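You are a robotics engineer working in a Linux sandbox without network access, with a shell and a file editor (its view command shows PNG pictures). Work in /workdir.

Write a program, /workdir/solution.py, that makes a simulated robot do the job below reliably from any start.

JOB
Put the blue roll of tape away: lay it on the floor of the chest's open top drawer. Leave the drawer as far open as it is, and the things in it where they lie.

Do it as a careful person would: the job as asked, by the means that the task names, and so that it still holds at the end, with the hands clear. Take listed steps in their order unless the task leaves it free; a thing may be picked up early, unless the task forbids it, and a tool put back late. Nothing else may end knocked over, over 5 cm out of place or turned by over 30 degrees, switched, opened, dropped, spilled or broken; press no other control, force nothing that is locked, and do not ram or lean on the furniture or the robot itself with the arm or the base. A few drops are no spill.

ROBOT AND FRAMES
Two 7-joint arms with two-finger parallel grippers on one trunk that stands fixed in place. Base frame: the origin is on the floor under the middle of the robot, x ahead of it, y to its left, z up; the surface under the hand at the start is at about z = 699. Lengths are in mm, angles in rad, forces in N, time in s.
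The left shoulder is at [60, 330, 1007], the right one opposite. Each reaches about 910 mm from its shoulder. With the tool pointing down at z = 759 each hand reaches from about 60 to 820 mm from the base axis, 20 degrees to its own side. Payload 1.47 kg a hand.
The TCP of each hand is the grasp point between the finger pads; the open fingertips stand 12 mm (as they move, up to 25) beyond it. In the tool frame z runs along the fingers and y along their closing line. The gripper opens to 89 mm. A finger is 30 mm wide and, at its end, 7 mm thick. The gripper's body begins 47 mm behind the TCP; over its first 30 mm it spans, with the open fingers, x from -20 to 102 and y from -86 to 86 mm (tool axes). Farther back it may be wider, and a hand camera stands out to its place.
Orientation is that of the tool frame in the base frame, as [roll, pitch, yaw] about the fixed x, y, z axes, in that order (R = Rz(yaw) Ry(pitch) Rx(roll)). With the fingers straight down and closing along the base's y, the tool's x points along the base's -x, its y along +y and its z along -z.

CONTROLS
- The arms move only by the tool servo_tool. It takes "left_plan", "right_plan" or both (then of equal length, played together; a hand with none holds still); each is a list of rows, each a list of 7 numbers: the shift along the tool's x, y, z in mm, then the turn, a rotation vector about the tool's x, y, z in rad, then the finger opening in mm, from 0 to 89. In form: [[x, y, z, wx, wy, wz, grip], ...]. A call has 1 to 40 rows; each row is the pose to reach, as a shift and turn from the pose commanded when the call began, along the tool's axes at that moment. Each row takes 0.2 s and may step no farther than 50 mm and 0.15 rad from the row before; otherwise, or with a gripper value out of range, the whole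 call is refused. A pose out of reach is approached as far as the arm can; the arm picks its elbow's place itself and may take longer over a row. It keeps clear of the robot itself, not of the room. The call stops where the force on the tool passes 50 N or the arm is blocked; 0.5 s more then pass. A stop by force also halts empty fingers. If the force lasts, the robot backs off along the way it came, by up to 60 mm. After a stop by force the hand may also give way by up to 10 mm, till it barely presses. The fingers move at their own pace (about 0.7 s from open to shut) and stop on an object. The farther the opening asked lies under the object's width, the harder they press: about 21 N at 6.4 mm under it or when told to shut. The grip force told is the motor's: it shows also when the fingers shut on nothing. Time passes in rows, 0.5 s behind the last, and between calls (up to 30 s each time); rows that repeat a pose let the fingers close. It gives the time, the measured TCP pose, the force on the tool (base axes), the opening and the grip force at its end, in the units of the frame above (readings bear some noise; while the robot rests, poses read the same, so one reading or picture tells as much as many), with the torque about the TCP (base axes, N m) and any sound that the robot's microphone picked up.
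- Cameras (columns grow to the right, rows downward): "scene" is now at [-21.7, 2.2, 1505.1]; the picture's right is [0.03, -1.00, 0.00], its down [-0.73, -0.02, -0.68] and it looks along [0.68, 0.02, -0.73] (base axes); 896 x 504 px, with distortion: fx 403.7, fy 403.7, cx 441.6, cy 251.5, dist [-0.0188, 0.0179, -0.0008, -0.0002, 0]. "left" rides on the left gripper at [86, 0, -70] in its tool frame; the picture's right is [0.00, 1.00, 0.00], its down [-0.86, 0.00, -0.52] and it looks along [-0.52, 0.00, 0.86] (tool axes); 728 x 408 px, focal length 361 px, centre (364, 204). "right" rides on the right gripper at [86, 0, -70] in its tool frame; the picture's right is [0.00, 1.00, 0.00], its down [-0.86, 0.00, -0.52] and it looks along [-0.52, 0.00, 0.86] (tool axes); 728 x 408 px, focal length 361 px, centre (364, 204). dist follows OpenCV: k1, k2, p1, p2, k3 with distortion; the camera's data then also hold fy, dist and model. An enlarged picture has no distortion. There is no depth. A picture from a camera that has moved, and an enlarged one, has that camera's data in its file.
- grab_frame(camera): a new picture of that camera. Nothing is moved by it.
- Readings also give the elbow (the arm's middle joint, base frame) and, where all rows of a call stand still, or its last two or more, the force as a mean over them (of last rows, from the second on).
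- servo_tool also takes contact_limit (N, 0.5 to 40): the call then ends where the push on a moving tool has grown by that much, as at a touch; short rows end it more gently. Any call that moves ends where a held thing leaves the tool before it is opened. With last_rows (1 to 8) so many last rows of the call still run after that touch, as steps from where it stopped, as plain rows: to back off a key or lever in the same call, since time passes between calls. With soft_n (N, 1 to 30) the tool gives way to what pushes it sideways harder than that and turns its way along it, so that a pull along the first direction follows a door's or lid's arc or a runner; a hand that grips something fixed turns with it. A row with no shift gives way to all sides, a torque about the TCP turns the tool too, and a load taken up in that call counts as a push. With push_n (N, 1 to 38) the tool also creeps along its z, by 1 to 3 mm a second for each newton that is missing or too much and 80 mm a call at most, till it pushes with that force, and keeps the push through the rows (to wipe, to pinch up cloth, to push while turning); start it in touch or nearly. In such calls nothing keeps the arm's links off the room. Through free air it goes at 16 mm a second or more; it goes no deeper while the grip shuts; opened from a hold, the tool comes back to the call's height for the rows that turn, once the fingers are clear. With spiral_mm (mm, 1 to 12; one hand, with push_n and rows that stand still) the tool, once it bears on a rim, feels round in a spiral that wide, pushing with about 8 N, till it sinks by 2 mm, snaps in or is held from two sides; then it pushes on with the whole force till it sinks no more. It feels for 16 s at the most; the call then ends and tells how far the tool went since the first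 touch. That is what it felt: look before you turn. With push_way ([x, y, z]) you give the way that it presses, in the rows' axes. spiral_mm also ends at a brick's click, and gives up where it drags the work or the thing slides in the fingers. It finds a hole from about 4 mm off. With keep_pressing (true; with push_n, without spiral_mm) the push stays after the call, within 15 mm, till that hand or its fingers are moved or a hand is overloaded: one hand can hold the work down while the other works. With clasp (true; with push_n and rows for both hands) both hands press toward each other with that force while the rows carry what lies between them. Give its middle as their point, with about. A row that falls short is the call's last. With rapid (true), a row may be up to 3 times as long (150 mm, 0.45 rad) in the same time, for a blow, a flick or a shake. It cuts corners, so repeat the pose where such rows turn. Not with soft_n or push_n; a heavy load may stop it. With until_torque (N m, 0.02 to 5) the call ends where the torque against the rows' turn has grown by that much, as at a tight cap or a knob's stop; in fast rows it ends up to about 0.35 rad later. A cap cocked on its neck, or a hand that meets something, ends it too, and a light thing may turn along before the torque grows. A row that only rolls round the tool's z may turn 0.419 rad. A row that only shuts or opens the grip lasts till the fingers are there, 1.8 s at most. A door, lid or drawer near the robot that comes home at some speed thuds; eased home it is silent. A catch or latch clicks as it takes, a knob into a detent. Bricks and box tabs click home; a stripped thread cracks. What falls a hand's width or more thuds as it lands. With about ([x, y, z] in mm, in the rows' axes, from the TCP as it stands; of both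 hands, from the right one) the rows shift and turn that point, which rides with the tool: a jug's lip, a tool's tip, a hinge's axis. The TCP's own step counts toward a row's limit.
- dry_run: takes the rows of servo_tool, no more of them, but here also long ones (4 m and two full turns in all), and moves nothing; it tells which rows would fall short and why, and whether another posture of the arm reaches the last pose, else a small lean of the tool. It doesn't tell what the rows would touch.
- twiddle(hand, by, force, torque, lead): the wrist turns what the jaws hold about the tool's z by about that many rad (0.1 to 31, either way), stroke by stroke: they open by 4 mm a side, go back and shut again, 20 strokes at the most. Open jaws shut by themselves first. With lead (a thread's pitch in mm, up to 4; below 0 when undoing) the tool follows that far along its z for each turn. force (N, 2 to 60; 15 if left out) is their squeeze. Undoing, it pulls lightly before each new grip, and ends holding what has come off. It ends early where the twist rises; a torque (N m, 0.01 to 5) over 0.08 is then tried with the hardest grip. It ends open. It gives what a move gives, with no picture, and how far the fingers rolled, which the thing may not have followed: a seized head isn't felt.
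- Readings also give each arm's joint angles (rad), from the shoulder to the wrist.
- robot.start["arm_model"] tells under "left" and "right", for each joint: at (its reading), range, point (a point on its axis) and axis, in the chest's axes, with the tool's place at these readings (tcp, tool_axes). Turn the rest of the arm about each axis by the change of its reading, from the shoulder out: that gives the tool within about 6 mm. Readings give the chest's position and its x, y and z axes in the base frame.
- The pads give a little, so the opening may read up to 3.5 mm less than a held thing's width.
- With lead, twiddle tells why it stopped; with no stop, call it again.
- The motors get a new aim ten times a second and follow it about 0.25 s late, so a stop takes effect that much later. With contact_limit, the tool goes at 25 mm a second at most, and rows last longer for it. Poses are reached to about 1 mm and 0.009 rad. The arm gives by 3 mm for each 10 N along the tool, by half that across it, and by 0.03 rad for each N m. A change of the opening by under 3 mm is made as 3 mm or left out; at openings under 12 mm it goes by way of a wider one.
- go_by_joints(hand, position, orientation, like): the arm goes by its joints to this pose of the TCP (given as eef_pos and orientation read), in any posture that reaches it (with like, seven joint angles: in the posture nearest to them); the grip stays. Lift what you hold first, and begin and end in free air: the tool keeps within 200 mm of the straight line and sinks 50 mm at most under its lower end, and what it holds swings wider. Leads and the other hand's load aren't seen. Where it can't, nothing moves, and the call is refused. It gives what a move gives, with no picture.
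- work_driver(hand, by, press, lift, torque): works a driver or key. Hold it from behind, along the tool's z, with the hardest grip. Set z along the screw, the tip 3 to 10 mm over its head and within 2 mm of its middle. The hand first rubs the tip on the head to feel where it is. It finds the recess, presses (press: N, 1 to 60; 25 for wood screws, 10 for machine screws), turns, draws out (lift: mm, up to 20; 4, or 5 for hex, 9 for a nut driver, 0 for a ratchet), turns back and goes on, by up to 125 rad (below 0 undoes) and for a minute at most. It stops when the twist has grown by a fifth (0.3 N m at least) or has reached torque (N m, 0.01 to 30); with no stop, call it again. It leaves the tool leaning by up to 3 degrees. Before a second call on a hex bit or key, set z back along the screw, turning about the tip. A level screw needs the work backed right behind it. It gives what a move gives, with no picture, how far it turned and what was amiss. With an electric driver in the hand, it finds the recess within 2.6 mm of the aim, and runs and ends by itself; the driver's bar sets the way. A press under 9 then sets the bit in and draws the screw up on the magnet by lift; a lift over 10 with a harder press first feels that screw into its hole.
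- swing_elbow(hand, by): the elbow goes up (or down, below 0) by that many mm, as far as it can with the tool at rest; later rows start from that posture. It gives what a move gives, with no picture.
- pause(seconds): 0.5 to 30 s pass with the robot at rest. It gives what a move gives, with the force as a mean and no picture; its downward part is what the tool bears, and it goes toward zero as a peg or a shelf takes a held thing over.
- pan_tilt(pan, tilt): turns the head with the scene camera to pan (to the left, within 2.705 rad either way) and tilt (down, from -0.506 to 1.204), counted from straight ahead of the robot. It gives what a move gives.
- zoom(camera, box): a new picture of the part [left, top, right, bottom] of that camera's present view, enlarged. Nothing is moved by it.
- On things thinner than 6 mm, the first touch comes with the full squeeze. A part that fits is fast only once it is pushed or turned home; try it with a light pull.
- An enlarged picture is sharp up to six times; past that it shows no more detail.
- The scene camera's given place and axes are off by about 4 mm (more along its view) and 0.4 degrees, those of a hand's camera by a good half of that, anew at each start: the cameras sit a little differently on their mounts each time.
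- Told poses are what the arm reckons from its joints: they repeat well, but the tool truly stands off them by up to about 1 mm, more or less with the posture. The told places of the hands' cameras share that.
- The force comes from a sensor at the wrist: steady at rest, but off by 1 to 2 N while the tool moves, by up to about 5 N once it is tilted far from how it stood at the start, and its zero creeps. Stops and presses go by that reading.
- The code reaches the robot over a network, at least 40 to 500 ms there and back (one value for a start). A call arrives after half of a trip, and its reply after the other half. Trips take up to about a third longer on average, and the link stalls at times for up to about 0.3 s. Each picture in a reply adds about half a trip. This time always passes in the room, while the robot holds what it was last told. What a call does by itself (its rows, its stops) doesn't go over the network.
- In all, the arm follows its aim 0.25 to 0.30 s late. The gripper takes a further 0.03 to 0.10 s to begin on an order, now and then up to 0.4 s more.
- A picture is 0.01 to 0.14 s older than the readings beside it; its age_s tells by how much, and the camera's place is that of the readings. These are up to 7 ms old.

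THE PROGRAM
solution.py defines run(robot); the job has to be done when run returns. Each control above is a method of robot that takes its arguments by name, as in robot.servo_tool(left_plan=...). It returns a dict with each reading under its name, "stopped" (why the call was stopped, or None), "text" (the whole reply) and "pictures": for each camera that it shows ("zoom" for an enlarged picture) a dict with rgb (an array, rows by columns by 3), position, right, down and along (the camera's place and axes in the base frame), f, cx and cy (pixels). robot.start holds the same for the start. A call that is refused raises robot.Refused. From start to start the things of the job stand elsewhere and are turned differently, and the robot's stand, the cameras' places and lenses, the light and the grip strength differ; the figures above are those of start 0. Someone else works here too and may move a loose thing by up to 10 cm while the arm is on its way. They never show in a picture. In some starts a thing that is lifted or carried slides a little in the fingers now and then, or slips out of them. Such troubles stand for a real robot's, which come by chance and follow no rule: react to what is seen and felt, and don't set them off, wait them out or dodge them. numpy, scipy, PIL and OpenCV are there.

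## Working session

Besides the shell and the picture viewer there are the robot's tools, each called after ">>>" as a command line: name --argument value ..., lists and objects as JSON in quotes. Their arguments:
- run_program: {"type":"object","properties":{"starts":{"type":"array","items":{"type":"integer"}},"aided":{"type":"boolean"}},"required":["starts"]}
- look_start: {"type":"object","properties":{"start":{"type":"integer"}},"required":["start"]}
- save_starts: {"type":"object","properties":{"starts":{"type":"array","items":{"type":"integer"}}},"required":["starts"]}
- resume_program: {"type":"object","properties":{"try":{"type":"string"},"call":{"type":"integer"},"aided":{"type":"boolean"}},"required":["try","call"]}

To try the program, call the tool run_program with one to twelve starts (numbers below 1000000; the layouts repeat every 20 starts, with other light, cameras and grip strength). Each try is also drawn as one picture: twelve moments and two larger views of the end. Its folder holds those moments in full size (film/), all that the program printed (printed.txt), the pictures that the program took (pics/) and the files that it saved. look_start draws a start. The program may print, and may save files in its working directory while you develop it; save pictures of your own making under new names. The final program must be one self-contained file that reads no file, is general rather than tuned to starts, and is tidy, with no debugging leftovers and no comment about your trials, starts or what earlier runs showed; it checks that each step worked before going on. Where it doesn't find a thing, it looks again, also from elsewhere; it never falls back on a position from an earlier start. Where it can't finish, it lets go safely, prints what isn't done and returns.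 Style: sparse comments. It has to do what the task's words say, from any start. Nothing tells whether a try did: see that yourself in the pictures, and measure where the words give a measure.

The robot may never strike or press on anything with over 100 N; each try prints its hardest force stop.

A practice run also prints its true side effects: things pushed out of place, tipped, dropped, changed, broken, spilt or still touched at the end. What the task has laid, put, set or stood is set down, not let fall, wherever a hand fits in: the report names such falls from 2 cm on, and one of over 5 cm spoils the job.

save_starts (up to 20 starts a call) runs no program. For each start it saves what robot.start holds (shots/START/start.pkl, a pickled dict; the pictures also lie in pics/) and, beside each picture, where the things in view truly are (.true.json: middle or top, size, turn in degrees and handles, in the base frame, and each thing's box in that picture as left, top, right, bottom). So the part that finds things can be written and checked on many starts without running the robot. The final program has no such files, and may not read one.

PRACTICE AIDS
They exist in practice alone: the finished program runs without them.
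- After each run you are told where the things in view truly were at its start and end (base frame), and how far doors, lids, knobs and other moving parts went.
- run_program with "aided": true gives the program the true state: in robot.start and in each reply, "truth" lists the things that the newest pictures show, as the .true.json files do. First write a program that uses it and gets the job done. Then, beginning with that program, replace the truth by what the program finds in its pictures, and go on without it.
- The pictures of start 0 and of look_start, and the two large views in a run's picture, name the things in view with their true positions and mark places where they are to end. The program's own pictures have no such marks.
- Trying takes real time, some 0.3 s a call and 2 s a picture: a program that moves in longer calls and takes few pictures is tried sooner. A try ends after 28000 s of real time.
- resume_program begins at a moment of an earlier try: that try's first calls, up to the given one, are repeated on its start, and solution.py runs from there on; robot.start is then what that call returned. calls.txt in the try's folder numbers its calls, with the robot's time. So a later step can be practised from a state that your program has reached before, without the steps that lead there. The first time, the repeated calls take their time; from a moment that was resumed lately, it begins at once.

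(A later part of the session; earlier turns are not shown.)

```bash
cd /workdir && cat dev/p1_vision.py
```

```text
"""Lay the blue roll of tape on the floor of the chest's open top drawer.

The roll is wider than the jaws, so it is taken by its wall. The hand is kept
with its camera on the far side, and a pose is (position, heading, tilt), the
tilt being about the jaws' closing line.
"""
from collections import namedtuple

import cv2
import numpy as np
from scipy import ndimage, optimize
from scipy.spatial.transform import Rotation

UP = np.array([0.0, 0.0, 1.0])

ROLL_R, CORE_R, HOLE_R, ROLL_H = 56.0, 41.0, 38.0, 25.0
FLOOR_Z = 699.0  # as the job gives it; the roll is set down by touch
BOARD, LINING = 22.0, 12.0  # thickness of the chest's boards and the drawer's walls

Pose = namedtuple("Pose", "pos heading tilt")


class Unfinished(Exception):
    pass


def wrap(angle):
    return (angle + np.pi) % (2 * np.pi) - np.pi


def level(angle):
    return np.array([np.cos(angle), np.sin(angle), 0.0])


def bearing(vector):
    return np.arctan2(vector[1], vector[0])


def span(vector):
    return np.hypot(vector[0], vector[1])


def turned(yaw):
    return np.column_stack([level(yaw), level(yaw + np.pi / 2), UP])


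def tool_axes(heading, tilt):
    x = np.cos(tilt) * level(heading) + np.sin(tilt) * UP
    z = np.sin(tilt) * level(heading) - np.cos(tilt) * UP
    return np.column_stack([x, np.cross(z, x), z])


# ---------------------------------------------------------------- pictures

def sample(pic, points):
    """The colours that a picture shows at a grid of points; NaN where it doesn't."""
    rel = points - pic["position"]
    depth = np.maximum(rel @ pic["along"], 1e-3)
    x = np.clip(rel @ pic["right"] / depth, -3, 3)
    y = np.clip(rel @ pic["down"] / depth, -3, 3)
    if pic.get("dist") is not None:
        k1, k2, p1, p2, k3 = pic["dist"]
        r2 = np.minimum(x * x + y * y, 3.0)
        gain = 1 + r2 * (k1 + r2 * (k2 + r2 * k3))
        x, y = (x * gain + 2 * p1 * x * y + p2 * (r2 + 2 * x * x),
                y * gain + 2 * p2 * x * y + p1 * (r2 + 2 * y * y))
    cols = (x * pic["f"] + pic["cx"] - 0.5).astype(np.float32)
    rows = (y * pic.get("fy", pic["f"]) + pic["cy"] - 0.5).astype(np.float32)
    image = cv2.GaussianBlur(pic["rgb"].astype(np.float32), (0, 0), 0.7)
    return cv2.remap(image, cols, rows, cv2.INTER_LINEAR,
                     borderMode=cv2.BORDER_CONSTANT, borderValue=(np.nan,) * 3)


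def plane(yaw, us, vs, z):
    """A level grid, with u along the columns and v along the rows."""
    u, v = np.meshgrid(us, vs)
    return np.stack([u, v, np.full_like(u, z)], -1) @ turned(yaw).T


def at_height(eye, points, z):
    """Where the lines of sight through the points meet the height z."""
    rel = points - eye
    return eye + rel * (z - eye[2]) / rel[..., 2:]


def blueness(rgb):
    return (rgb[..., 2] - rgb[..., 0]) / (rgb[..., 2] + rgb[..., 0] + 20)


def tones(rgb):
    """Brightness, redness and yellowness, as logarithms."""
    red, green, blue = np.moveaxis(np.log(rgb + 8), -1, 0)
    return green, red - green, green - blue


def paleness(rgb):
    light, red, _ = tones(rgb)
    return 0.4 * light - 3 * red


# ---------------------------------------------------------------- the roll

def fit_roll(pic, top):
    """Fit both rims of the roll's blue face; give its middle and the share seen."""
    eye = pic["position"]
    spokes = np.array([level(a) for a in np.linspace(0, 2 * np.pi, 90, endpoint=False)])
    radii = np.arange(28, 70, 0.25)
    for window in (8, 5, 3):
        rgb = sample(pic, top + spokes[:, None] * radii[:, None])
        face = np.nan_to_num(blueness(rgb))[:, abs(radii - 48) < 2].mean(1) > 0.15
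        slope = np.nan_to_num(ndimage.gaussian_filter1d(rgb[..., 2] - rgb[..., 0], 3, axis=1, order=1))
        points, wanted = [], []
        for radius, sign, shown in ((CORE_R, 1, face), (ROLL_R, -1, face & (spokes @ (eye - top) < 50))):
            edge = sign * slope * (abs(radii - radius) < window)
            shown = shown & (edge.max(1) > 0.4)
            points.append((top + spokes * radii[edge.argmax(1), None])[shown])
            wanted.append(np.full(shown.sum(), radius))
        points, wanted = np.vstack(points), np.concatenate(wanted)
        if len(points) < 25:
            return top, 0.0
        pixel = np.linalg.norm(top - eye) / pic["f"]

        def misfit(middle):
            return span((at_height(eye, points, middle[2]) - middle).T) - wanted

        top = optimize.least_squares(misfit, top, loss="cauchy", f_scale=0.5 * pixel).x
    fitting = abs(misfit(top)) < max(0.8 * pixel, 0.8)
    return top, (fitting & (wanted == CORE_R)).sum() / len(spokes)


def find_roll(pic, least=0.45):
    """The middle of the underside of the roll, if the picture shows it lying flat."""
    rows, cols = np.nonzero(blueness(pic["rgb"].astype(float)) > 0.2)
    rays = (pic["along"] + np.outer(cols - pic["cx"], pic["right"]) / pic["f"]
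            + np.outer(rows - pic["cy"], pic["down"]) / pic["f"])
    rays = rays[rays[:, 2] < -0.25]
    if len(rays) < 40:
        return None
    cell = 3.0
    r = cell * np.hypot(*np.mgrid[-23:24, -23:24])
    bands = ((r > 43) & (r < 54), 1.0), (r < 37, -1.0), ((r > 60) & (r < 68), -0.5)
    kernel = sum(weight * band / band.sum() for band, weight in bands).astype(np.float32)
    eye, guesses = pic["position"], []
    for z in np.arange(FLOOR_Z + ROLL_H, min(960, eye[2] - 70), 20):
        spots = at_height(eye, eye + rays, z)[:, :2].clip(-1500, 1500)
        xs, ys = (np.arange(a - 90, b + 90, cell) for a, b in zip(spots.min(0), spots.max(0)))
        grid = plane(0, xs, ys, z)
        blue = (blueness(sample(pic, grid)) > 0.12).astype(np.float32)
        score = cv2.filter2D(blue, -1, kernel, borderType=cv2.BORDER_CONSTANT)
        guesses.append((score.max(), grid.reshape(-1, 3)[score.argmax()]))
    guesses.sort(key=lambda guess: -guess[0])
    fits = [fit_roll(pic, top) for score, top in guesses[:4] if score > 0.25]
    fits = [(top, share) for top, share in fits if share >= least and FLOOR_Z - 60 < top[2] < 1000]
    if not fits:
        return None
    find_roll.share = max(f[1] for f in fits)  #DBG
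    return max(fits, key=lambda fit: fit[1])[0] - ROLL_H * UP


# ---------------------------------------------------------------- the drawer

class Drawer:
    """The open drawer in its own axes: u along it, v into the chest, z up.

    front is the inner face of its front panel and back the edge of the chest's
    top; rim is the height of its walls, under that of the top's underside.
    """

    def __init__(self, yaw, front, back, rim, under):
        self.yaw, self.front, self.back, self.rim, self.under = yaw, front, back, rim, under
        self.axes = turned(yaw)
        self.ends = None

    def local(self, point):
        return point @ self.axes

    def world(self, u, v, z):
        return self.axes @ np.array([u, v, z])

    def clearance(self, points):
        """Distance of points, in the drawer's axes, from the drawer and the top."""
        u, v, z = np.moveaxis(points, -1, 0)
        top = self.under + BOARD
        outsides = [
            (self.back - v, np.maximum(self.under - z, z - top)),
            (self.back + BOARD - v, np.maximum(self.rim - z, z - top)),
            (abs(v - self.front + BOARD / 2) - BOARD / 2, z - self.under),
            (abs(v - self.front) - LINING, z - self.rim),
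            (np.minimum(u - self.ends[0], self.ends[1] - u), z - self.rim),
        ]
        return np.min([np.hypot(np.maximum(a, 0), np.maximum(b, 0)) + np.minimum(np.maximum(a, b), 0)
                       for a, b in outsides], axis=0)


def spot_drawer(pic, near, facing):
    """Find the drawer roughly, as a pale band between two parallel edges of wood."""
    z, cell = FLOOR_Z + 120, 3.0
    ticks = np.arange(-540, 541, cell)
    origin = np.array([near[0], near[1], 0.0])
    pale = paleness(sample(pic, plane(0, ticks, ticks, z) + origin))
    width = ticks[None, :] - ticks[:, None]
    best = (0.0,)
    for yaw in facing - np.pi / 2 + np.radians(np.arange(-80, 80.5, 1.0)):
        spin = cv2.getRotationMatrix2D(((len(ticks) - 1) / 2,) * 2, np.degrees(yaw), 1)
        image = cv2.warpAffine(pale, spin, pale.shape, borderValue=np.nan)
        step = np.nan_to_num(np.roll(image, -2, 0) - np.roll(image, 2, 0))
        length = cell * np.clip(step / 0.4, -1, 1).sum(1)
        pairs = np.minimum(length[:, None], -length[None, :]) * ((width > 110) & (width < 420))
        if pairs.max() > best[0]:
            best = (pairs.max(), yaw, *np.unravel_index(pairs.argmax(), pairs.shape))
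    spot_drawer.score = best[0]  #DBG
    if best[0] < 130:
        return None
    _, yaw, first, second = best
    offset = origin @ level(yaw + np.pi / 2)
    drawer = Drawer(yaw, offset + ticks[first], offset + ticks[second], z, z)
    drawer.ends = find_ends([pic], drawer)
    return drawer if drawer.ends else None


def edge_points(pic, drawer, v, z, sign):
    """Points of the border between wood and the pale inside, near the line (v, z)."""
    us = np.arange(*drawer.ends, 2.0)
    vs = np.arange(v - 30, v + 30, 0.25)
    grid = plane(drawer.yaw, us, vs, z)
    pale = ndimage.uniform_filter1d(np.nan_to_num(paleness(sample(pic, grid)), nan=0.0), 5, axis=1)
    seen = ndimage.minimum_filter(np.isfinite(sample(pic, grid)[..., 0]), (41, 5))
    slope = sign * ndimage.gaussian_filter1d(pale, 5, axis=0, order=1) * seen
    rows, cols = slope.argmax(0)[::3], np.arange(len(us))[::3]
    return grid[rows, cols][slope[rows, cols] > 0.012]


def straight_part(points, drawer):
    """The largest subset of the points that lies on one line along the drawer."""
    u, v, _ = drawer.local(points).T
    best = np.zeros(len(u), bool)
    for slope in np.arange(-0.06, 0.06, 0.002):
        rest = v - slope * u
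        close = abs(rest[:, None] - rest[None, :]) < 1.2
        if len(u) and close.sum(1).max() > best.sum():
            best = close[close.sum(1).argmax()]
    return points[best]


def measure_drawer(pics, rough):
    """Triangulate both edges of the opening from pictures taken over it."""
    sights = []
    for pic in pics:
        for k, (v, z, sign) in enumerate(((rough.front, rough.rim, 1), (rough.back, rough.under, -1))):
            points = straight_part(edge_points(pic, rough, v, z, sign), rough)
            if len(points) >= 18:
                sights.append((k, pic["position"], points))
    if any(sum(k == edge for k, _, _ in sights) < 2 for edge in (0, 1)):
        return None

    def misfit(x):
        return np.concatenate([at_height(eye, points, x[3 + k]) @ level(x[0] + np.pi / 2) - x[1 + k]
                               for k, eye, points in sights])

    fit = optimize.least_squares(misfit, [rough.yaw, rough.front, rough.back, rough.rim, rough.under],
                                 loss="soft_l1", f_scale=0.5, x_scale=[0.002, 1, 1, 1, 1])
    drawer = Drawer(*fit.x)
    measure_drawer.info = [len(s[2]) for s in sights], np.std(fit.fun).round(2)  #DBG
    if np.std(fit.fun) > 1.5 or not FLOOR_Z + 40 < drawer.rim < drawer.under < FLOOR_Z + 250:
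        return None
    drawer.ends = find_ends(pics, drawer)
    return drawer if drawer.ends else None


def lining_tones(pic, drawer):
    """The usual tones of the drawer's inside, from the smooth parts of the opening."""
    u = drawer.local(pic["position"])[0]
    vs = np.arange(drawer.front + 20, drawer.back - 20, 2.0)
    shades = np.array(tones(sample(pic, plane(drawer.yaw, np.arange(u - 250, u + 250, 2.0), vs, drawer.rim))))
    rough = ndimage.maximum_filter(np.nan_to_num(abs(np.gradient(shades[0], axis=0)), nan=1.0), 9)
    smooth = (rough < 0.06) & (shades[0] > np.log(55))
    return np.median(shades[:, smooth], axis=1) if smooth.sum() > 200 else np.full(3, np.nan)


def like_lining(shades, usual):
    light, red, yellow = shades
    return (light > usual[0] - 1.0) & (abs(red - usual[1]) < 0.08) & (abs(yellow - usual[2]) < 0.12)


def find_ends(pics, drawer):
    """The stretch of u that is seen to lie between the drawer's side walls."""
    us = drawer.local(pics[0]["position"])[0] + np.arange(-600, 600, 2.0)
    vs = np.arange(drawer.front + 20, drawer.back - 20, 2.0)
    inside = np.zeros(len(us), bool)
    for pic in pics:
        shades = tones(sample(pic, plane(drawer.yaw, us, vs, drawer.rim)))
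        rough = ndimage.maximum_filter1d(np.nan_to_num(abs(np.gradient(shades[0], axis=0)), nan=1.0), 9, axis=0)
        inside |= (like_lining(shades, lining_tones(pic, drawer)) & (rough < 0.06)).mean(0) > 0.3
    runs, count = ndimage.label(ndimage.binary_closing(ndimage.binary_opening(inside, np.ones(3)), np.ones(5)))
    if not count:
        return None
    longest = us[runs == 1 + np.bincount(runs)[1:].argmax()]
    return (longest[0] + LINING, longest[-1] - LINING) if longest[-1] - longest[0] > 180 else None


def free_floor(pics, drawer):
    """Give us, vs and each floor cell's distance from things and unseen parts."""
    us = np.arange(drawer.ends[0] - 10, drawer.ends[1] + 10, 2.0)
    vs = np.arange(drawer.front, drawer.back + 120, 2.0)
    grid = plane(drawer.yaw, us, vs, FLOOR_Z)
    free = np.zeros(grid.shape[:2], bool)
    for pic in pics:
        eye = pic["position"]
        shades = np.array(tones(cv2.GaussianBlur(sample(pic, grid), (0, 0), 0.8)))
        shown = ((drawer.local(at_height(eye, grid, drawer.under))[..., 1] < drawer.back - 3)
                 & (drawer.local(at_height(eye, grid, drawer.under + BOARD))[..., 1] < drawer.back - 3)
                 & np.isfinite(shades[0]))
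        usual = lining_tones(pic, drawer)
        light = np.where(shown, shades[0], 0.0)
        darker = ndimage.grey_closing(light, (21, 21)) - light
        free |= shown & like_lining(shades, usual) & (darker < 0.25)
    free = ~ndimage.binary_opening(~free, np.ones((2, 2)))
    free &= (vs[:, None] > drawer.front + LINING) & (us > drawer.ends[0]) & (us < drawer.ends[1])
    free[-1] = False
    return us, vs, 2.0 * ndimage.distance_transform_edt(free)
```

```bash
cd /workdir && cat dev/p2_job.py; cat dev/dbg.py dev/truthlog.py dev/mk.sh dev/lg.sh; ls runs
```

```text
# ---------------------------------------------------------------- the hand

FINGER_W, FINGER_TIP = 30.0, 25.0
TIP_GAP = 2.0
LIFT = 28.0
SPARE = 16.0  # extra opening when letting go


def hand_outline(opening):
    """Points that fill the hand's shape, in the tool's axes."""
    jaw, knuckle = opening / 2, 55 + 0.4 * opening
    boxes = [(-15, 15, jaw + 8, -25, -10), (-16, 16, jaw + 19, -10, 18), (-8, 8, knuckle, 42, 56),
             (-22, 22, 53, 47, 80), (-37, 37, 50, 80, 150), (-38, 38, 56, 150, 170), (-45, 45, 45, 170, 290),
             (-56, -32, 18, 80, 123), (37, 80, 6, 85, 125), (74, 112, 15, 62, 100)]
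    boxes += [(-8, 8, jaw + 19 + share * (knuckle - jaw - 19), 15 + 27 * share, 16 + 27 * share)
              for share in (0.25, 0.5, 0.75)]
    return np.vstack([np.stack(np.meshgrid(np.linspace(x0, x1, 5), (-half, 0, half),
                                           -np.linspace(near, far, 2 + int((far - near) / 10))), -1).reshape(-1, 3)
                      for x0, x1, half, near, far in boxes])


class Grasp:
    """A hold on the roll's wall; side is 1 with the roll to the left of the heading."""

    def __init__(self, tilt, side):
        self.tilt, self.side = tilt, side
        sin, cos = np.sin(tilt), np.cos(tilt)
        depth = ROLL_H - TIP_GAP
        behind, ahead = depth * sin / cos, min(FINGER_W * cos, depth * cos / sin)
        inner = np.sqrt(HOLE_R ** 2 - (ahead + behind) ** 2 / 4)
        self.width = ROLL_R - inner
        self.offset = np.array([(behind - ahead) / 2 - FINGER_TIP * sin + FINGER_W / 2 * cos,
                                -side * (inner + ROLL_R) / 2,
                                TIP_GAP + FINGER_TIP * cos + FINGER_W / 2 * sin])

    def pose(self, roll, heading):
        return Pose(roll + turned(heading) @ self.offset, heading, self.tilt)

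    def hover(self, roll, heading):
        return self.pose(roll + 60 * UP - 70 * np.sin(self.tilt) * level(heading), heading)

    def outline(self, opening, with_roll):
        """The hand's points about the roll, with the heading along the drawer."""
        heading = 0.0 if self.side > 0 else np.pi
        points = self.pose(np.zeros(3), heading).pos + hand_outline(opening) @ tool_axes(heading, self.tilt).T
        if with_roll:
            rim = [ROLL_R * level(a) + z * UP for a in np.arange(16) * np.pi / 8 for z in (-3, 12, ROLL_H)]
            points = np.vstack([points, rim])
        return points


class Hand:
    def __init__(self, robot, side):
        self.robot, self.side = robot, side
        start = robot.start
        model = start["arm_model"][side]
        joints, roll_axis = np.array(model["point"]), np.array(model["axis"][6])
        self.shoulder = np.array(start["chest position"]) + joints[1] @ np.array(start["chest axes"])
        self.length = np.linalg.norm(joints[3] - joints[1]) + np.linalg.norm(joints[4] - joints[3])
        wrist = joints[4] - model["tcp"]
        self.wrist_back = abs(wrist @ roll_axis)
        self.wrist_aside = np.linalg.norm(np.cross(wrist, roll_axis))
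        self.roll_sign = -np.sign(roll_axis @ model["tool_axes"][2])
        self.read(start)
        self.grip = min(self.width, 89.0)

    def read(self, reply):
        self.pos = np.array(reply[self.side + "_eef_pos"], float)
        self.axes = Rotation.from_euler("xyz", reply[self.side + "_orientation"]).as_matrix()
        self.width = reply[self.side + "_grip_width"]
        # The last joint tells which way round the hand is wound.
        wound = self.outward(self.pos) + self.roll_sign * reply[self.side + "_joint angles"][6]
        heading = wound + wrap(bearing(self.axes[:, 1]) + np.pi / 2 - wound)
        self.pose = Pose(self.pos, heading, np.arctan2(self.axes[2, 0], -self.axes[2, 2]))
        self.reply = reply  #DBG

    def outward(self, point):
        return bearing(point - self.shoulder)

    def unwound(self, heading, point):
        return self.outward(point) + wrap(heading - self.outward(point))

    def spare_reach(self, pose):
        z = tool_axes(pose.heading, pose.tilt)[:, 2]
        wrist = pose.pos - self.wrist_back * z - self.shoulder
        return self.length - np.hypot(wrist @ z, np.linalg.norm(np.cross(wrist, z)) - self.wrist_aside)

    def servo(self, rows, **options):
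        reply = self.robot.servo_tool(**{self.side + "_plan": rows}, **options)
        self.read(reply)
        return reply["stopped"]

    def follow(self, poses, step=30.0, touch=None):
        """Go through the poses; True if the last was reached without a stop."""
        knots = np.array([[*pose.pos, pose.heading, pose.tilt] for pose in [self.pose, *poses]])
        legs = np.diff(knots, axis=0)
        rows = np.maximum(np.linalg.norm(legs[:, :3], axis=1) / step, np.hypot(legs[:, 3], legs[:, 4]) / 0.11)
        marks = np.concatenate([[0], np.cumsum(rows + 1e-6)])
        times = np.linspace(0, marks[-1], int(np.ceil(marks[-1])) + 1)[1:]
        path = np.column_stack([np.interp(times, marks, column) for column in knots.T])
        options = {"contact_limit": touch} if touch else {}
        while len(path):
            count = min(40, (abs(path[:, 3] - self.pose.heading) < 2.8).sum())
            part, path = path[:count], path[count:]
            plan = [[*self.axes.T @ (row[:3] - self.pos),
                     *Rotation.from_matrix(self.axes.T @ tool_axes(*row[3:])).as_rotvec(), self.grip] for row in part]
            stopped = self.servo(np.round(plan, 4).tolist(), **options)
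            r = self.reply; print(f"   t={r['t']:.0f} {self.side} n={len(plan)} to {part[-1, :3].round()} {np.degrees(part[-1, 3:]).round()} err {(self.pos - part[-1, :3]).round(1)} w {self.width} F {r[self.side + '_contact_force']} q {np.round(r[self.side + '_joint angles'], 1).tolist()} el {r[self.side + "_elbow"][2]:.0f} spare {self.spare_reach(self.pose):.0f}", [l[:150] for l in r["text"].split("\n") if not l.startswith(("t:", "left", "right", "chest", "head"))] or "")  #DBG
            if stopped or np.linalg.norm(self.pos - part[-1, :3]) > 6 or abs(self.pose.heading - part[-1, 3]) > 0.035:
                return False
        return True

    def shift(self, by, **options):
        return self.follow([self.pose._replace(pos=self.pos + by)], **options)

        self.grip = float(np.clip(opening, 0, 89))
        self.servo([[0, 0, 0, 0, 0, 0, self.grip]] * 3)

    def holds(self):
        return self.grip == 0 and 12 < self.width < 36

    def picture(self):
        return self.robot.grab_frame(camera=self.side)["pictures"][self.side]

    def look_down_from(self, eye):
        """Take a picture from about this place, with the camera looking down."""
        heading, far = self.outward(eye), span(eye - self.shoulder)
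        tilt = np.radians(np.interp(far, (720, 900), (31, 50)))
        pos = eye - tool_axes(heading, tilt) @ (86, 0, -70) + max(0, 350 - far) * level(heading)
        while self.spare_reach(Pose(pos, heading, tilt)) < 25:
            pos = pos - 10 * level(heading)
        self.grip = 89.0
        rise = self.pose._replace(pos=self.pos + 0.3 * (pos - self.pos) * (1, 1, 0) + max(0, pos[2] - self.pos[2]) * 0.7 * UP)
        if not self.follow([Pose(pos, heading, tilt)]):
            print("LOOK POSE NOT REACHED")  #DBG
        return self.picture()


# ---------------------------------------------------------------- planning

def way_in(drawer, grasp):
    """The roll's (v, z) from over the opening down to the floor, and the room left."""
    heights = np.linspace(drawer.under + BOARD + LIFT, FLOOR_Z, 28)
    vs = np.arange(drawer.front + ROLL_R, drawer.back + 10, 2.0)
    middle = np.mean(drawer.ends)
    room = []
    for z in heights:
        points = grasp.outline(grasp.width + (SPARE if z < FLOOR_Z + 5 else 0), True)
        points = np.unique(np.round(points * (0, 1, 1)), axis=0) + (middle, 0, z)
        room.append(drawer.clearance(points + vs[:, None, None] * (0, 1, 0)).min(1))
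    room = np.array(room)
    cost = np.exp(-np.clip(room, -20, 30) / 5)
    hop = 2e-5 * (vs[:, None] - vs[None, :]) ** 2
    total, came_from = cost[0], []
    for row in cost[1:]:
        came_from.append((total + hop).argmin(1))
        total = (total + hop).min(1) + row
    picks = [total.argmin()]
    for before in reversed(came_from):
        picks.insert(0, before[picks[0]])
    return np.column_stack([vs[picks], heights]), room[np.arange(len(heights)), picks].min()


def choose_spot(hand, drawer, floor, grasp, v, near_u):
    """The u at which the roll and the hand have most room, and that room."""
    us, vs, free = floor
    points = grasp.outline(grasp.width + SPARE, True)
    low = points[points[:, 2] < drawer.rim - FLOOR_Z + 15, 0]
    at = lambda v: free[abs(vs - v).argmin()]
    room = np.min([at(v) - ROLL_R, at(v - ROLL_R) - 30,
                   us + low.min() - drawer.ends[0], drawer.ends[1] - us - low.max()], axis=0)
    best = None
    for k in np.nonzero(room > 6)[0][::2]:
        spot = drawer.world(us[k], v, FLOOR_Z)
        heading = hand.unwound(drawer.yaw + (0 if grasp.side > 0 else np.pi), spot)
        twist = abs(heading - hand.outward(spot))
        reach = min(hand.spare_reach(grasp.pose(spot + z * UP, heading)) for z in (0, 220))
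        score = min(room[k], 35) - 0.02 * abs(us[k] - near_u) - 10 * twist - 0.3 * max(0, 60 - reach)
        if reach > 12 and twist < 2.1 and (best is None or score > best[0]):
            best = (score, us[k], heading)
    return best


def choose_heading(hand, grasp, roll, spare):
    """The heading nearest to straight outward at which the arm can take the roll."""
    for swing in sorted(range(-30, 31, 5), key=abs):
        heading = hand.outward(roll) + np.radians(swing)
        poses = grasp.pose(roll, heading), grasp.pose(roll + LIFT * UP, heading), grasp.hover(roll, heading)
        if min(map(hand.spare_reach, poses)) > spare:
            return heading
    return None


# ---------------------------------------------------------------- the job

class Job:
    def __init__(self, robot):
        self.robot = robot
        self.hands = [Hand(robot, "left"), Hand(robot, "right")]
        self.hand = self.drawer = self.floor = None

    def dbg(self, what, roll):  #DBG
        print(what, None if roll is None else (roll.round(1), self.drawer and self.drawer.local(roll).round(), round(find_roll.share, 2)))  #DBG

    def search(self):
        """Find the roll with any camera, looking about if need be."""
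        for pic in self.views():
            roll = find_roll(pic)
            if roll is not None:
                self.dbg("search", roll)  #DBG
                return roll
        raise Unfinished("the roll of tape was not found")

    def views(self):
        if self.hand is None:
            yield from self.robot.start["pictures"].values()
        for hand in self.hands:
            hand.shift(max(0, 1150 - hand.pos[2]) * UP)
            hand.follow([Pose(hand.pos, hand.outward(hand.pos), np.radians(60))])
            yield hand.picture()
        for pan in (0.0, 0.8, -0.8):
            self.robot.pan_tilt(pan=pan, tilt=0.75)
            yield self.robot.grab_frame(camera="scene")["pictures"]["scene"]

    def park(self, hand):
        """Draw the idle hand back to its own side."""
        side = np.sign(hand.shoulder[1])
        if side * hand.pos[1] < 200:
            goal = np.array([360, side * 200, max(hand.pos[2], 1120)])
            hand.follow([hand.pose._replace(pos=goal, heading=hand.pose.heading + hand.outward(goal) - hand.outward(hand.pos))])

    def survey(self, roll):
        hand = self.hand
        facing = hand.outward(roll)
        for back, aside in ((190, 0), (260, 120), (260, -120), (100, 0)):
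            eye = roll - back * level(facing) + aside * level(facing + np.pi / 2)
            pic = hand.look_down_from(np.array([eye[0], eye[1], 1240]))
            rough = spot_drawer(pic, eye, facing)
            if rough is None:
                continue
            print("rough", np.degrees(rough.yaw).round(1), np.round([rough.front, rough.back, *rough.ends]), spot_drawer.score)  #DBG
            u = np.clip(rough.local(roll)[0], rough.ends[0] + 130, max(rough.ends[0] + 130, rough.ends[1] - 130))
            pics = [hand.look_down_from(rough.world(u, v, 1190)) for v in (rough.back - 30, rough.front + 10)]
            self.drawer = measure_drawer(pics, rough)
            if self.drawer is not None:
                self.floor = free_floor(pics, self.drawer)
                d = self.drawer; print("drawer", np.degrees(d.yaw).round(2), np.round([d.front, d.back, d.rim, d.under, *d.ends], 1), measure_drawer.info)  #DBG
                return
        raise Unfinished("the open drawer was not found")

    def relocate(self, last):
        """Look for the roll where it was last, then farther afield."""
        hand, drawer = self.hand, self.drawer
        u = drawer.local(last)[0]
        eyes = [last * (1, 1, 0) + 1200 * UP - 40 * level(hand.outward(last)), drawer.world(u, drawer.front + 10, 1190)]
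        for eye in eyes:
            roll = find_roll(hand.look_down_from(eye))
            self.dbg("relocate", roll)  #DBG
            if roll is not None:
                return roll
        return self.search()

    def plan(self, roll):
        """The most upright grasp that reaches the roll and goes into the drawer."""
        hand, drawer = self.hand, self.drawer
        plans = []
        for side in (1, -1):
            for degrees in (15, 20, 25, 30, 35):
                grasp = Grasp(np.radians(degrees), side)
                heading = choose_heading(hand, grasp, roll, 14)
                if heading is None:
                    continue
                way, room = way_in(drawer, grasp)
                spot = choose_spot(hand, drawer, self.floor, grasp, way[-1, 0], drawer.local(roll)[0])
                print("  plan", side, degrees, np.degrees(heading - hand.outward(roll)).round(), "room", room.round(1), spot)  #DBG
                if room > 6 and spot:
                    score, u, end_heading = spot
                    plans.append((score - 0.5 * degrees, grasp, heading, [drawer.world(u, v, z) for v, z in way], end_heading))
                    break
        return max(plans, key=lambda plan: plan[0])[1:] if plans else None

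    def plan_nearer(self, roll):
        """A leaning grasp that brings a far roll to the front of the chest's top."""
        hand, drawer = self.hand, self.drawer
        u, v, z = drawer.local(roll)
        goal = drawer.world(u, drawer.back + ROLL_R + 8, z)
        if v < drawer.back + ROLL_R + 25:
            return None
        for spare in (14, 8, 3):
            for degrees in (35, 40, 45, 50, 55, 58):
                for side in (1, -1):
                    grasp = Grasp(np.radians(degrees), side)
                    heading = choose_heading(hand, grasp, roll, spare)
                    if heading is not None:
                        print("  nearer", side, degrees, np.degrees(heading - hand.outward(roll)).round(), spare)  #DBG
                        return grasp, heading, [goal + LIFT * UP, goal], heading
        return None

    def take(self, roll, grasp, heading):
        """Grip the roll; give where it lies, or None if that failed."""
        hand = self.hand
        hand.grip = grasp.width + 28
        hover = grasp.hover(roll, heading)
        if not hand.follow([hover]):
            return None
        seen = find_roll(hand.picture(), 0.35)
        self.dbg("hover", seen)  #DBG
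        if seen is None or span(seen - roll) > 15:
            return None
        roll = seen
        goal = grasp.pose(roll, heading)
        over = goal._replace(pos=goal.pos + 32 * UP - 15 * np.sin(grasp.tilt) * level(heading))
        clear = hand.follow([over], step=15) and hand.follow([goal._replace(pos=goal.pos + 5 * UP)], step=4, touch=5)
        if clear:
            hand.shift(-15 * UP, step=1, touch=3)
            roll = roll + (hand.pos[2] - goal.pos[2] + TIP_GAP - 2) * UP
            hand.shift((TIP_GAP + 2.5) * UP)
            hand.set_grip(0)
            print("  gripped", hand.width, round(grasp.width, 1), "top", roll[2].round(1), hand.reply[hand.side + '_contact_force'], hand.reply[hand.side + '_gripper_force'])  #DBG
            if hand.holds():
                return roll
            hand.set_grip(grasp.width + 28)
        hand.follow([over, hover], step=15)
        return None

    def carry(self, roll, grasp, heading, way, end_heading):
        """Lift the roll, take it along the way and set it down at the way's end."""
        hand = self.hand
        if not (hand.shift(LIFT * UP, step=8) and hand.holds()):
            return False
        hand.picture()  #DBG
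        start = roll + LIFT * UP
        shares = np.linspace(0, 1, 9)[1:]
        across = [grasp.pose(start + s * (way[0] - start), heading + s * (end_heading - heading)) for s in shares]
        if not (hand.follow(across, step=18) and hand.holds()):
            return False
        hand.picture()  #DBG
        down = [grasp.pose(point, end_heading) for point in way if point[2] > way[-1][2] + 12]
        down.append(grasp.pose(way[-1] + 10 * UP, end_heading))
        if not (hand.follow(down, step=5, touch=5) and hand.holds()):
            return False
        hand.shift(-20 * UP, step=1, touch=3)
        print("  set down at", (hand.pos - grasp.pose(way[-1], end_heading).pos).round(1))  #DBG
        hand.picture()  #DBG
        hand.shift(1.0 * UP)
        hand.set_grip(hand.width + SPARE)
        return True

    def withdraw(self, grasp):
        """Raise the open fingers off the roll and come up through the opening."""
        hand, drawer = self.hand, self.drawer
        if hand.grip == 0:
            hand.set_grip(grasp.width + (SPARE if hand.holds() else 0))
        u, v, z = drawer.local(hand.pos)
        middle = (drawer.front + drawer.back) / 2 + 10
        clear_z = drawer.under + BOARD + 100
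        if z < drawer.under:
            hand.shift(32 * UP, step=5, touch=8)
            hand.grip = 14.0
            hand.follow([hand.pose._replace(pos=drawer.world(u, middle, z + 50))], step=5, touch=8)
        hand.shift(max(0, clear_z - hand.pos[2]) * UP, step=15)

    def do(self):
        roll = self.search()
        self.hand, idle = sorted(self.hands, key=lambda hand: span(roll - hand.shoulder))
        self.park(idle)
        self.survey(roll)
        for _ in range(8):
            roll = self.relocate(roll)
            if roll[2] < self.drawer.rim:
                print("done")
                return
            plan = self.plan(roll) or self.plan_nearer(roll)
            if plan is None:
                raise Unfinished("no grasp reaches both the roll and free floor in the drawer")
            grasp, heading, way, end_heading = plan
            taken = self.take(roll, grasp, heading)
            if taken is None:
                continue
            ok = self.carry(taken, grasp, heading, way, end_heading)
            print("carry", ok)  #DBG
            roll = self.hand.pos - turned(self.hand.pose.heading) @ grasp.offset
            self.withdraw(grasp)
        raise Unfinished("the roll could not be brought into the drawer")


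def run(robot):
    job = Job(robot)
    try:
        job.do()
    except (Unfinished, robot.Refused) as trouble:
        print("Not done:", trouble)

import builtins as _b
_log = open("log.txt", "w")
def print(*a, **k):
    _b.print(*a, file=_log, flush=True)
    if str(a[0]).startswith(("Not done", "done", "Done", "LOOK", "!")): _b.print(*a)
np.set_printoptions(legacy="1.25", suppress=True)

_run = run
def run(robot):
    class Spy:
        start = robot.start
        Refused = robot.Refused
        def __getattr__(self, name):
            f = getattr(robot, name)
            def call(**k):
                r = f(**k)
                if name == "grab_frame":
                    for t in r.get("truth") or []:
                        if t["name"] == "masking tape":
                            print("    TRUE", t["centre"], "tilt", t["tilt"], t["foot_top_z"])
                return r
            return call
    _run(Spy())
cd /workdir; cat dev/p1_vision.py dev/p2_job.py dev/dbg.py $1 > solution.py; python3 -m py_compile solution.py
sed -E "s/\['stopped in row ([0-9]+).*force on the tool changed.*/TOUCH\1/; s/\[\"stopped in row ([0-9]+).*force on the tool changed.*/TOUCH\1/; s/array//g; s/, /,/g; s/ +/ /g" $1/log.txt | cut -c1-230
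002_start10
003_start10
004_start10
005_start12
005_start15
005_start18
005_start7
005_start9
006_start0
006_start1
006_start11
006_start13
006_start14
006_start16
006_start2
006_start3
006_start4
006_start5
006_start6
006_start8
```

```bash
cd /workdir && for s in 5 8 11; do echo "=== $s"; sh dev/lg.sh runs/006_start$s | grep -v -E "^ t=.*spare [0-9]+ $" | grep -v "^ plan"; done
```

```text
=== 5
search (([ 819.7,-551. , 872.3]),None,0.71)
 TRUE [834.0,-553.0,872.0] tilt 0 [860.0,885.0]
rough -134.2 [ 657. 819. -278. 104.] 436.46246
 TRUE [834.0,-553.0,872.0] tilt 0 [860.0,885.0]
 TRUE [834.0,-553.0,872.0] tilt 0 [860.0,885.0]
drawer -134.88 [ 651.1 823.1 800.7 837.1 -294.1 147.9] ([52,57,55,61],0.28)
 TRUE [834.0,-553.0,872.0] tilt 0 [860.0,885.0]
relocate (([ 836.3,-553.1, 860.9]),([-198., 983., 861.]),1.0)
 TRUE [859.0,-602.0,872.0] tilt 0 [860.0,885.0]
hover (([ 861.9,-601.4, 859.2]),([-182.,1035., 859.]),1.0)
 TRUE [859.0,-602.0,872.0] tilt 0 [860.0,885.0]
relocate (([ 861.4,-601.6, 861. ]),([-182.,1035., 861.]),1.0)
 TRUE [859.0,-602.0,872.0] tilt 0 [860.0,885.0]
hover (([ 861.9,-601.6, 858.6]),([-182.,1035., 859.]),0.89)
 t=30 right n=16 to [ 862. -557. 880.] [-9. 35.] err [-0.2 -0.2 7.2] w 51.9 F [-0.3,-0.3,1.0] q [-0.4,1.1,0.3,0.8,-0.3,0.6,-0.1] el 1094 spare 17 TOUCH12
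 gripped 21.6 23.9 top 856.4 [-0.4,-0.2,0.0] 24.2
 TRUE [861.0,-601.0,901.0] tilt 0 [888.0,913.0]
 t=37 right n=18 to [ 615. -364. 918.] [45. 35.] err [100.6 -75.7 -1.9] w 0.0 F [0.1,-0.2,0.1] q [-1.0,0.6,0.8,1.8,-0.1,0.4,-0.6] el 1231 spare 160 ['stopped in row 11 (right hand): the held thing left the tool; the commanded pose
carry False
 TRUE [774.0,-507.0,872.0] tilt 0 [860.0,885.0]
relocate (([ 775.9,-505.7, 860.8]),([-189., 907., 861.]),1.0)
 TRUE [774.0,-507.0,872.0] tilt 0 [860.0,885.0]
hover (([ 776.3,-506.4, 858.3]),([-189., 907., 858.]),0.9)
 t=50 right n=16 to [ 783. -462. 878.] [-14. 15.] err [0.3 0.4 8.8] w 50.7 F [-0.4,-0.6,0.7] q [-0.5,0.9,0.5,1.1,-0.5,1.0,0.3] el 1154 spare 43 TOUCH11
 gripped 21.3 22.3 top 856.4 [-0.1,-0.1,0.0] 24.2
 TRUE [777.0,-507.0,900.0] tilt 0 [888.0,913.0]
 TRUE [650.0,-392.0,899.0] tilt 0 [886.0,912.0]
 t=69 right n=21 to [ 658. -405. 719.] [45. 15.] err [-0.6 -0.2 10.5] w 20.7 F [-0.2,0.1,-0.3] q [-0.8,0.9,0.7,1.8,-0.6,0.6,-0.7] el 1161 spare 156 TOUCH13
 set down at [ 1.3 -0.8 0.7]
 TRUE [693.0,-434.0,712.0] tilt 0 [699.0,724.0]
carry True
 TRUE [693.0,-434.0,712.0] tilt 0 [699.0,724.0]
relocate (([ 695.5,-432.8, 698.1]),([-184., 798., 698.]),0.82)
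done
=== 8
search (([790.5,558. ,865.8]),None,1.0)
 TRUE [803.0,565.0,872.0] tilt 0 [860.0,885.0]
rough -90.7 [ 552. 726. -596. -84.] 573.1094
 TRUE [803.0,565.0,872.0] tilt 0 [860.0,885.0]
 TRUE [803.0,565.0,872.0] tilt 0 [860.0,885.0]
drawer -89.74 [ 555.8 727.7 805.3 841.5 -588.4 -62.4] ([53,84,83,78],0.38)
 TRUE [803.0,565.0,872.0] tilt 0 [860.0,885.0]
relocate (([807.2,563. ,864.7]),([-559., 810., 865.]),1.0)
 TRUE [803.0,565.0,872.0] tilt 0 [860.0,885.0]
hover (([808.2,563.1,861.2]),([-559., 811., 861.]),0.89)
 t=26 left n=16 to [787. 603. 882.] [22. 20.] err [0. 0. 6.] w 50.8 F [0.1,0.3,1.1] q [-0.4,1.0,0.1,0.9,-0.1,0.9,0.1] el 1129 spare 22 TOUCH14
 gripped 0.0 22.7 top 857.6 [0.2,0.2,0.3] 22.9
 TRUE [822.0,480.0,872.0] tilt 0 [860.0,885.0]
relocate (([826.6,477.9,864.5]),([-474., 829., 864.]),1.0)
 TRUE [822.0,480.0,872.0] tilt 0 [860.0,885.0]
hover (([827.3,476.9,862.9]),([-473., 829., 863.]),0.89)
 t=43 left n=16 to [815. 521. 882.] [11. 20.] err [-0.3 -0.4 5.5] w 50.8 F [0.0,0.5,1.1] q [-0.3,1.0,0.1,0.9,-0.1,0.9,-0.0] el 1124 spare 19 TOUCH14
 gripped 21.2 22.7 top 857.2 [-0.1,0.4,0.2] 28.2
 t=47 left n=4 to [816. 520. 921.] [11. 20.] err [-0.2 -0.2 0.4] w 0.0 F [0.1,0.3,0.1] q [-0.3,1.0,0.1,0.8,-0.1,1.0,-0.0] el 1127 spare 14 ['stopped in row 4 (left hand): the held thing left the tool; the commanded pose is now the
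carry False
 TRUE [826.0,476.0,872.0] tilt 0 [860.0,885.0]
relocate (([830.6,473.5,866. ]),([-470., 833., 866.]),1.0)
 TRUE [826.0,476.0,872.0] tilt 0 [860.0,885.0]
hover (([831.2,473.4,861.5]),([-470., 833., 861.]),0.9)
 t=61 left n=16 to [816. 516. 882.] [16. 20.] err [-0.4 -0.1 5.7] w 50.8 F [-0.4,0.4,1.2] q [-0.3,1.0,0.1,0.9,-0.1,0.9,0.1] el 1125 spare 20 TOUCH15
 gripped 20.9 22.7 top 857.4 [0.0,0.2,0.4] 27.7
 TRUE [831.0,475.0,901.0] tilt 0 [888.0,914.0]
 TRUE [639.0,477.0,903.0] tilt 0 [890.0,916.0]
 t=81 left n=21 to [653. 470. 719.] [90. 20.] err [ 0.4 0.4 12.1] w 20.9 F [0.1,-0.2,0.3] q [0.1,0.8,-0.3,1.7,-0.2,0.7,1.6] el 1174 spare 127 TOUCH12
 set down at [ 0.5 -0.1 1.6]
 TRUE [697.0,476.0,712.0] tilt 0 [699.0,724.0]
carry True
 TRUE [696.0,476.0,712.0] tilt 0 [699.0,724.0]
relocate (([701. ,473.4,701.4]),([-470., 703., 701.]),0.86)
done
=== 11
search (([ 727.1,-486.1, 863.8]),None,0.97)
 TRUE [732.0,-487.0,872.0] tilt 0 [860.0,885.0]
rough -134.2 [ 556. 721. -274. 156.] 463.50037
 TRUE [732.0,-487.0,872.0] tilt 0 [860.0,885.0]
 TRUE [732.0,-487.0,872.0] tilt 0 [860.0,885.0]
drawer -134.97 [ 550.3 721.5 809.5 847.2 -290.1 65.9] ([49,54,65,69],0.25)
 TRUE [732.0,-487.0,872.0] tilt 0 [860.0,885.0]
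relocate (([ 730.1,-489.5, 867.5]),([-170., 862., 867.]),1.0)
 TRUE [732.0,-487.0,872.0] tilt 0 [860.0,885.0]
hover (([ 732.8,-489.1, 866.5]),([-172., 864., 867.]),0.92)
 t=21 right n=8 to [ 740. -445. 902.] [-13. 15.] err [-0.6 -0.4 5.7] w 49.9 F [0.2,0.0,0.7] q [-0.3,0.6,0.1,1.4,-0.1,0.8,0.2] el 1215 spare 85 TOUCH8
 TRUE [791.0,-459.0,872.0] tilt 0 [860.0,885.0]
relocate (([ 788.6,-461.9, 867.1]),([-231., 884., 867.]),1.0)
 TRUE [791.0,-459.0,872.0] tilt 0 [860.0,885.0]
hover (([ 791.8,-461.3, 867. ]),([-233., 886., 867.]),0.92)
 gripped 20.8 22.3 top 857.0 [0.0,0.2,-0.2] 27.9
 TRUE [791.0,-461.0,901.0] tilt 1 [888.0,914.0]
 TRUE [565.0,-332.0,908.0] tilt 1 [895.0,921.0]
 t=56 right n=21 to [ 574. -344. 718.] [45. 15.] err [ 0. 0.1 12.1] w 20.8 F [0.6,-0.2,-0.2] q [-0.4,0.5,0.4,2.2,0.1,0.3,-1.0] el 1235 spare 248 TOUCH12
 set down at [-0.1 -0.1 1.6]
 TRUE [608.0,-374.0,712.0] tilt 1 [699.0,726.0]
carry True
 TRUE [608.0,-374.0,712.0] tilt 0 [699.0,724.0]
relocate (([ 605.8,-377.2, 705.4]),([-161., 695., 705.]),0.86)
done
```

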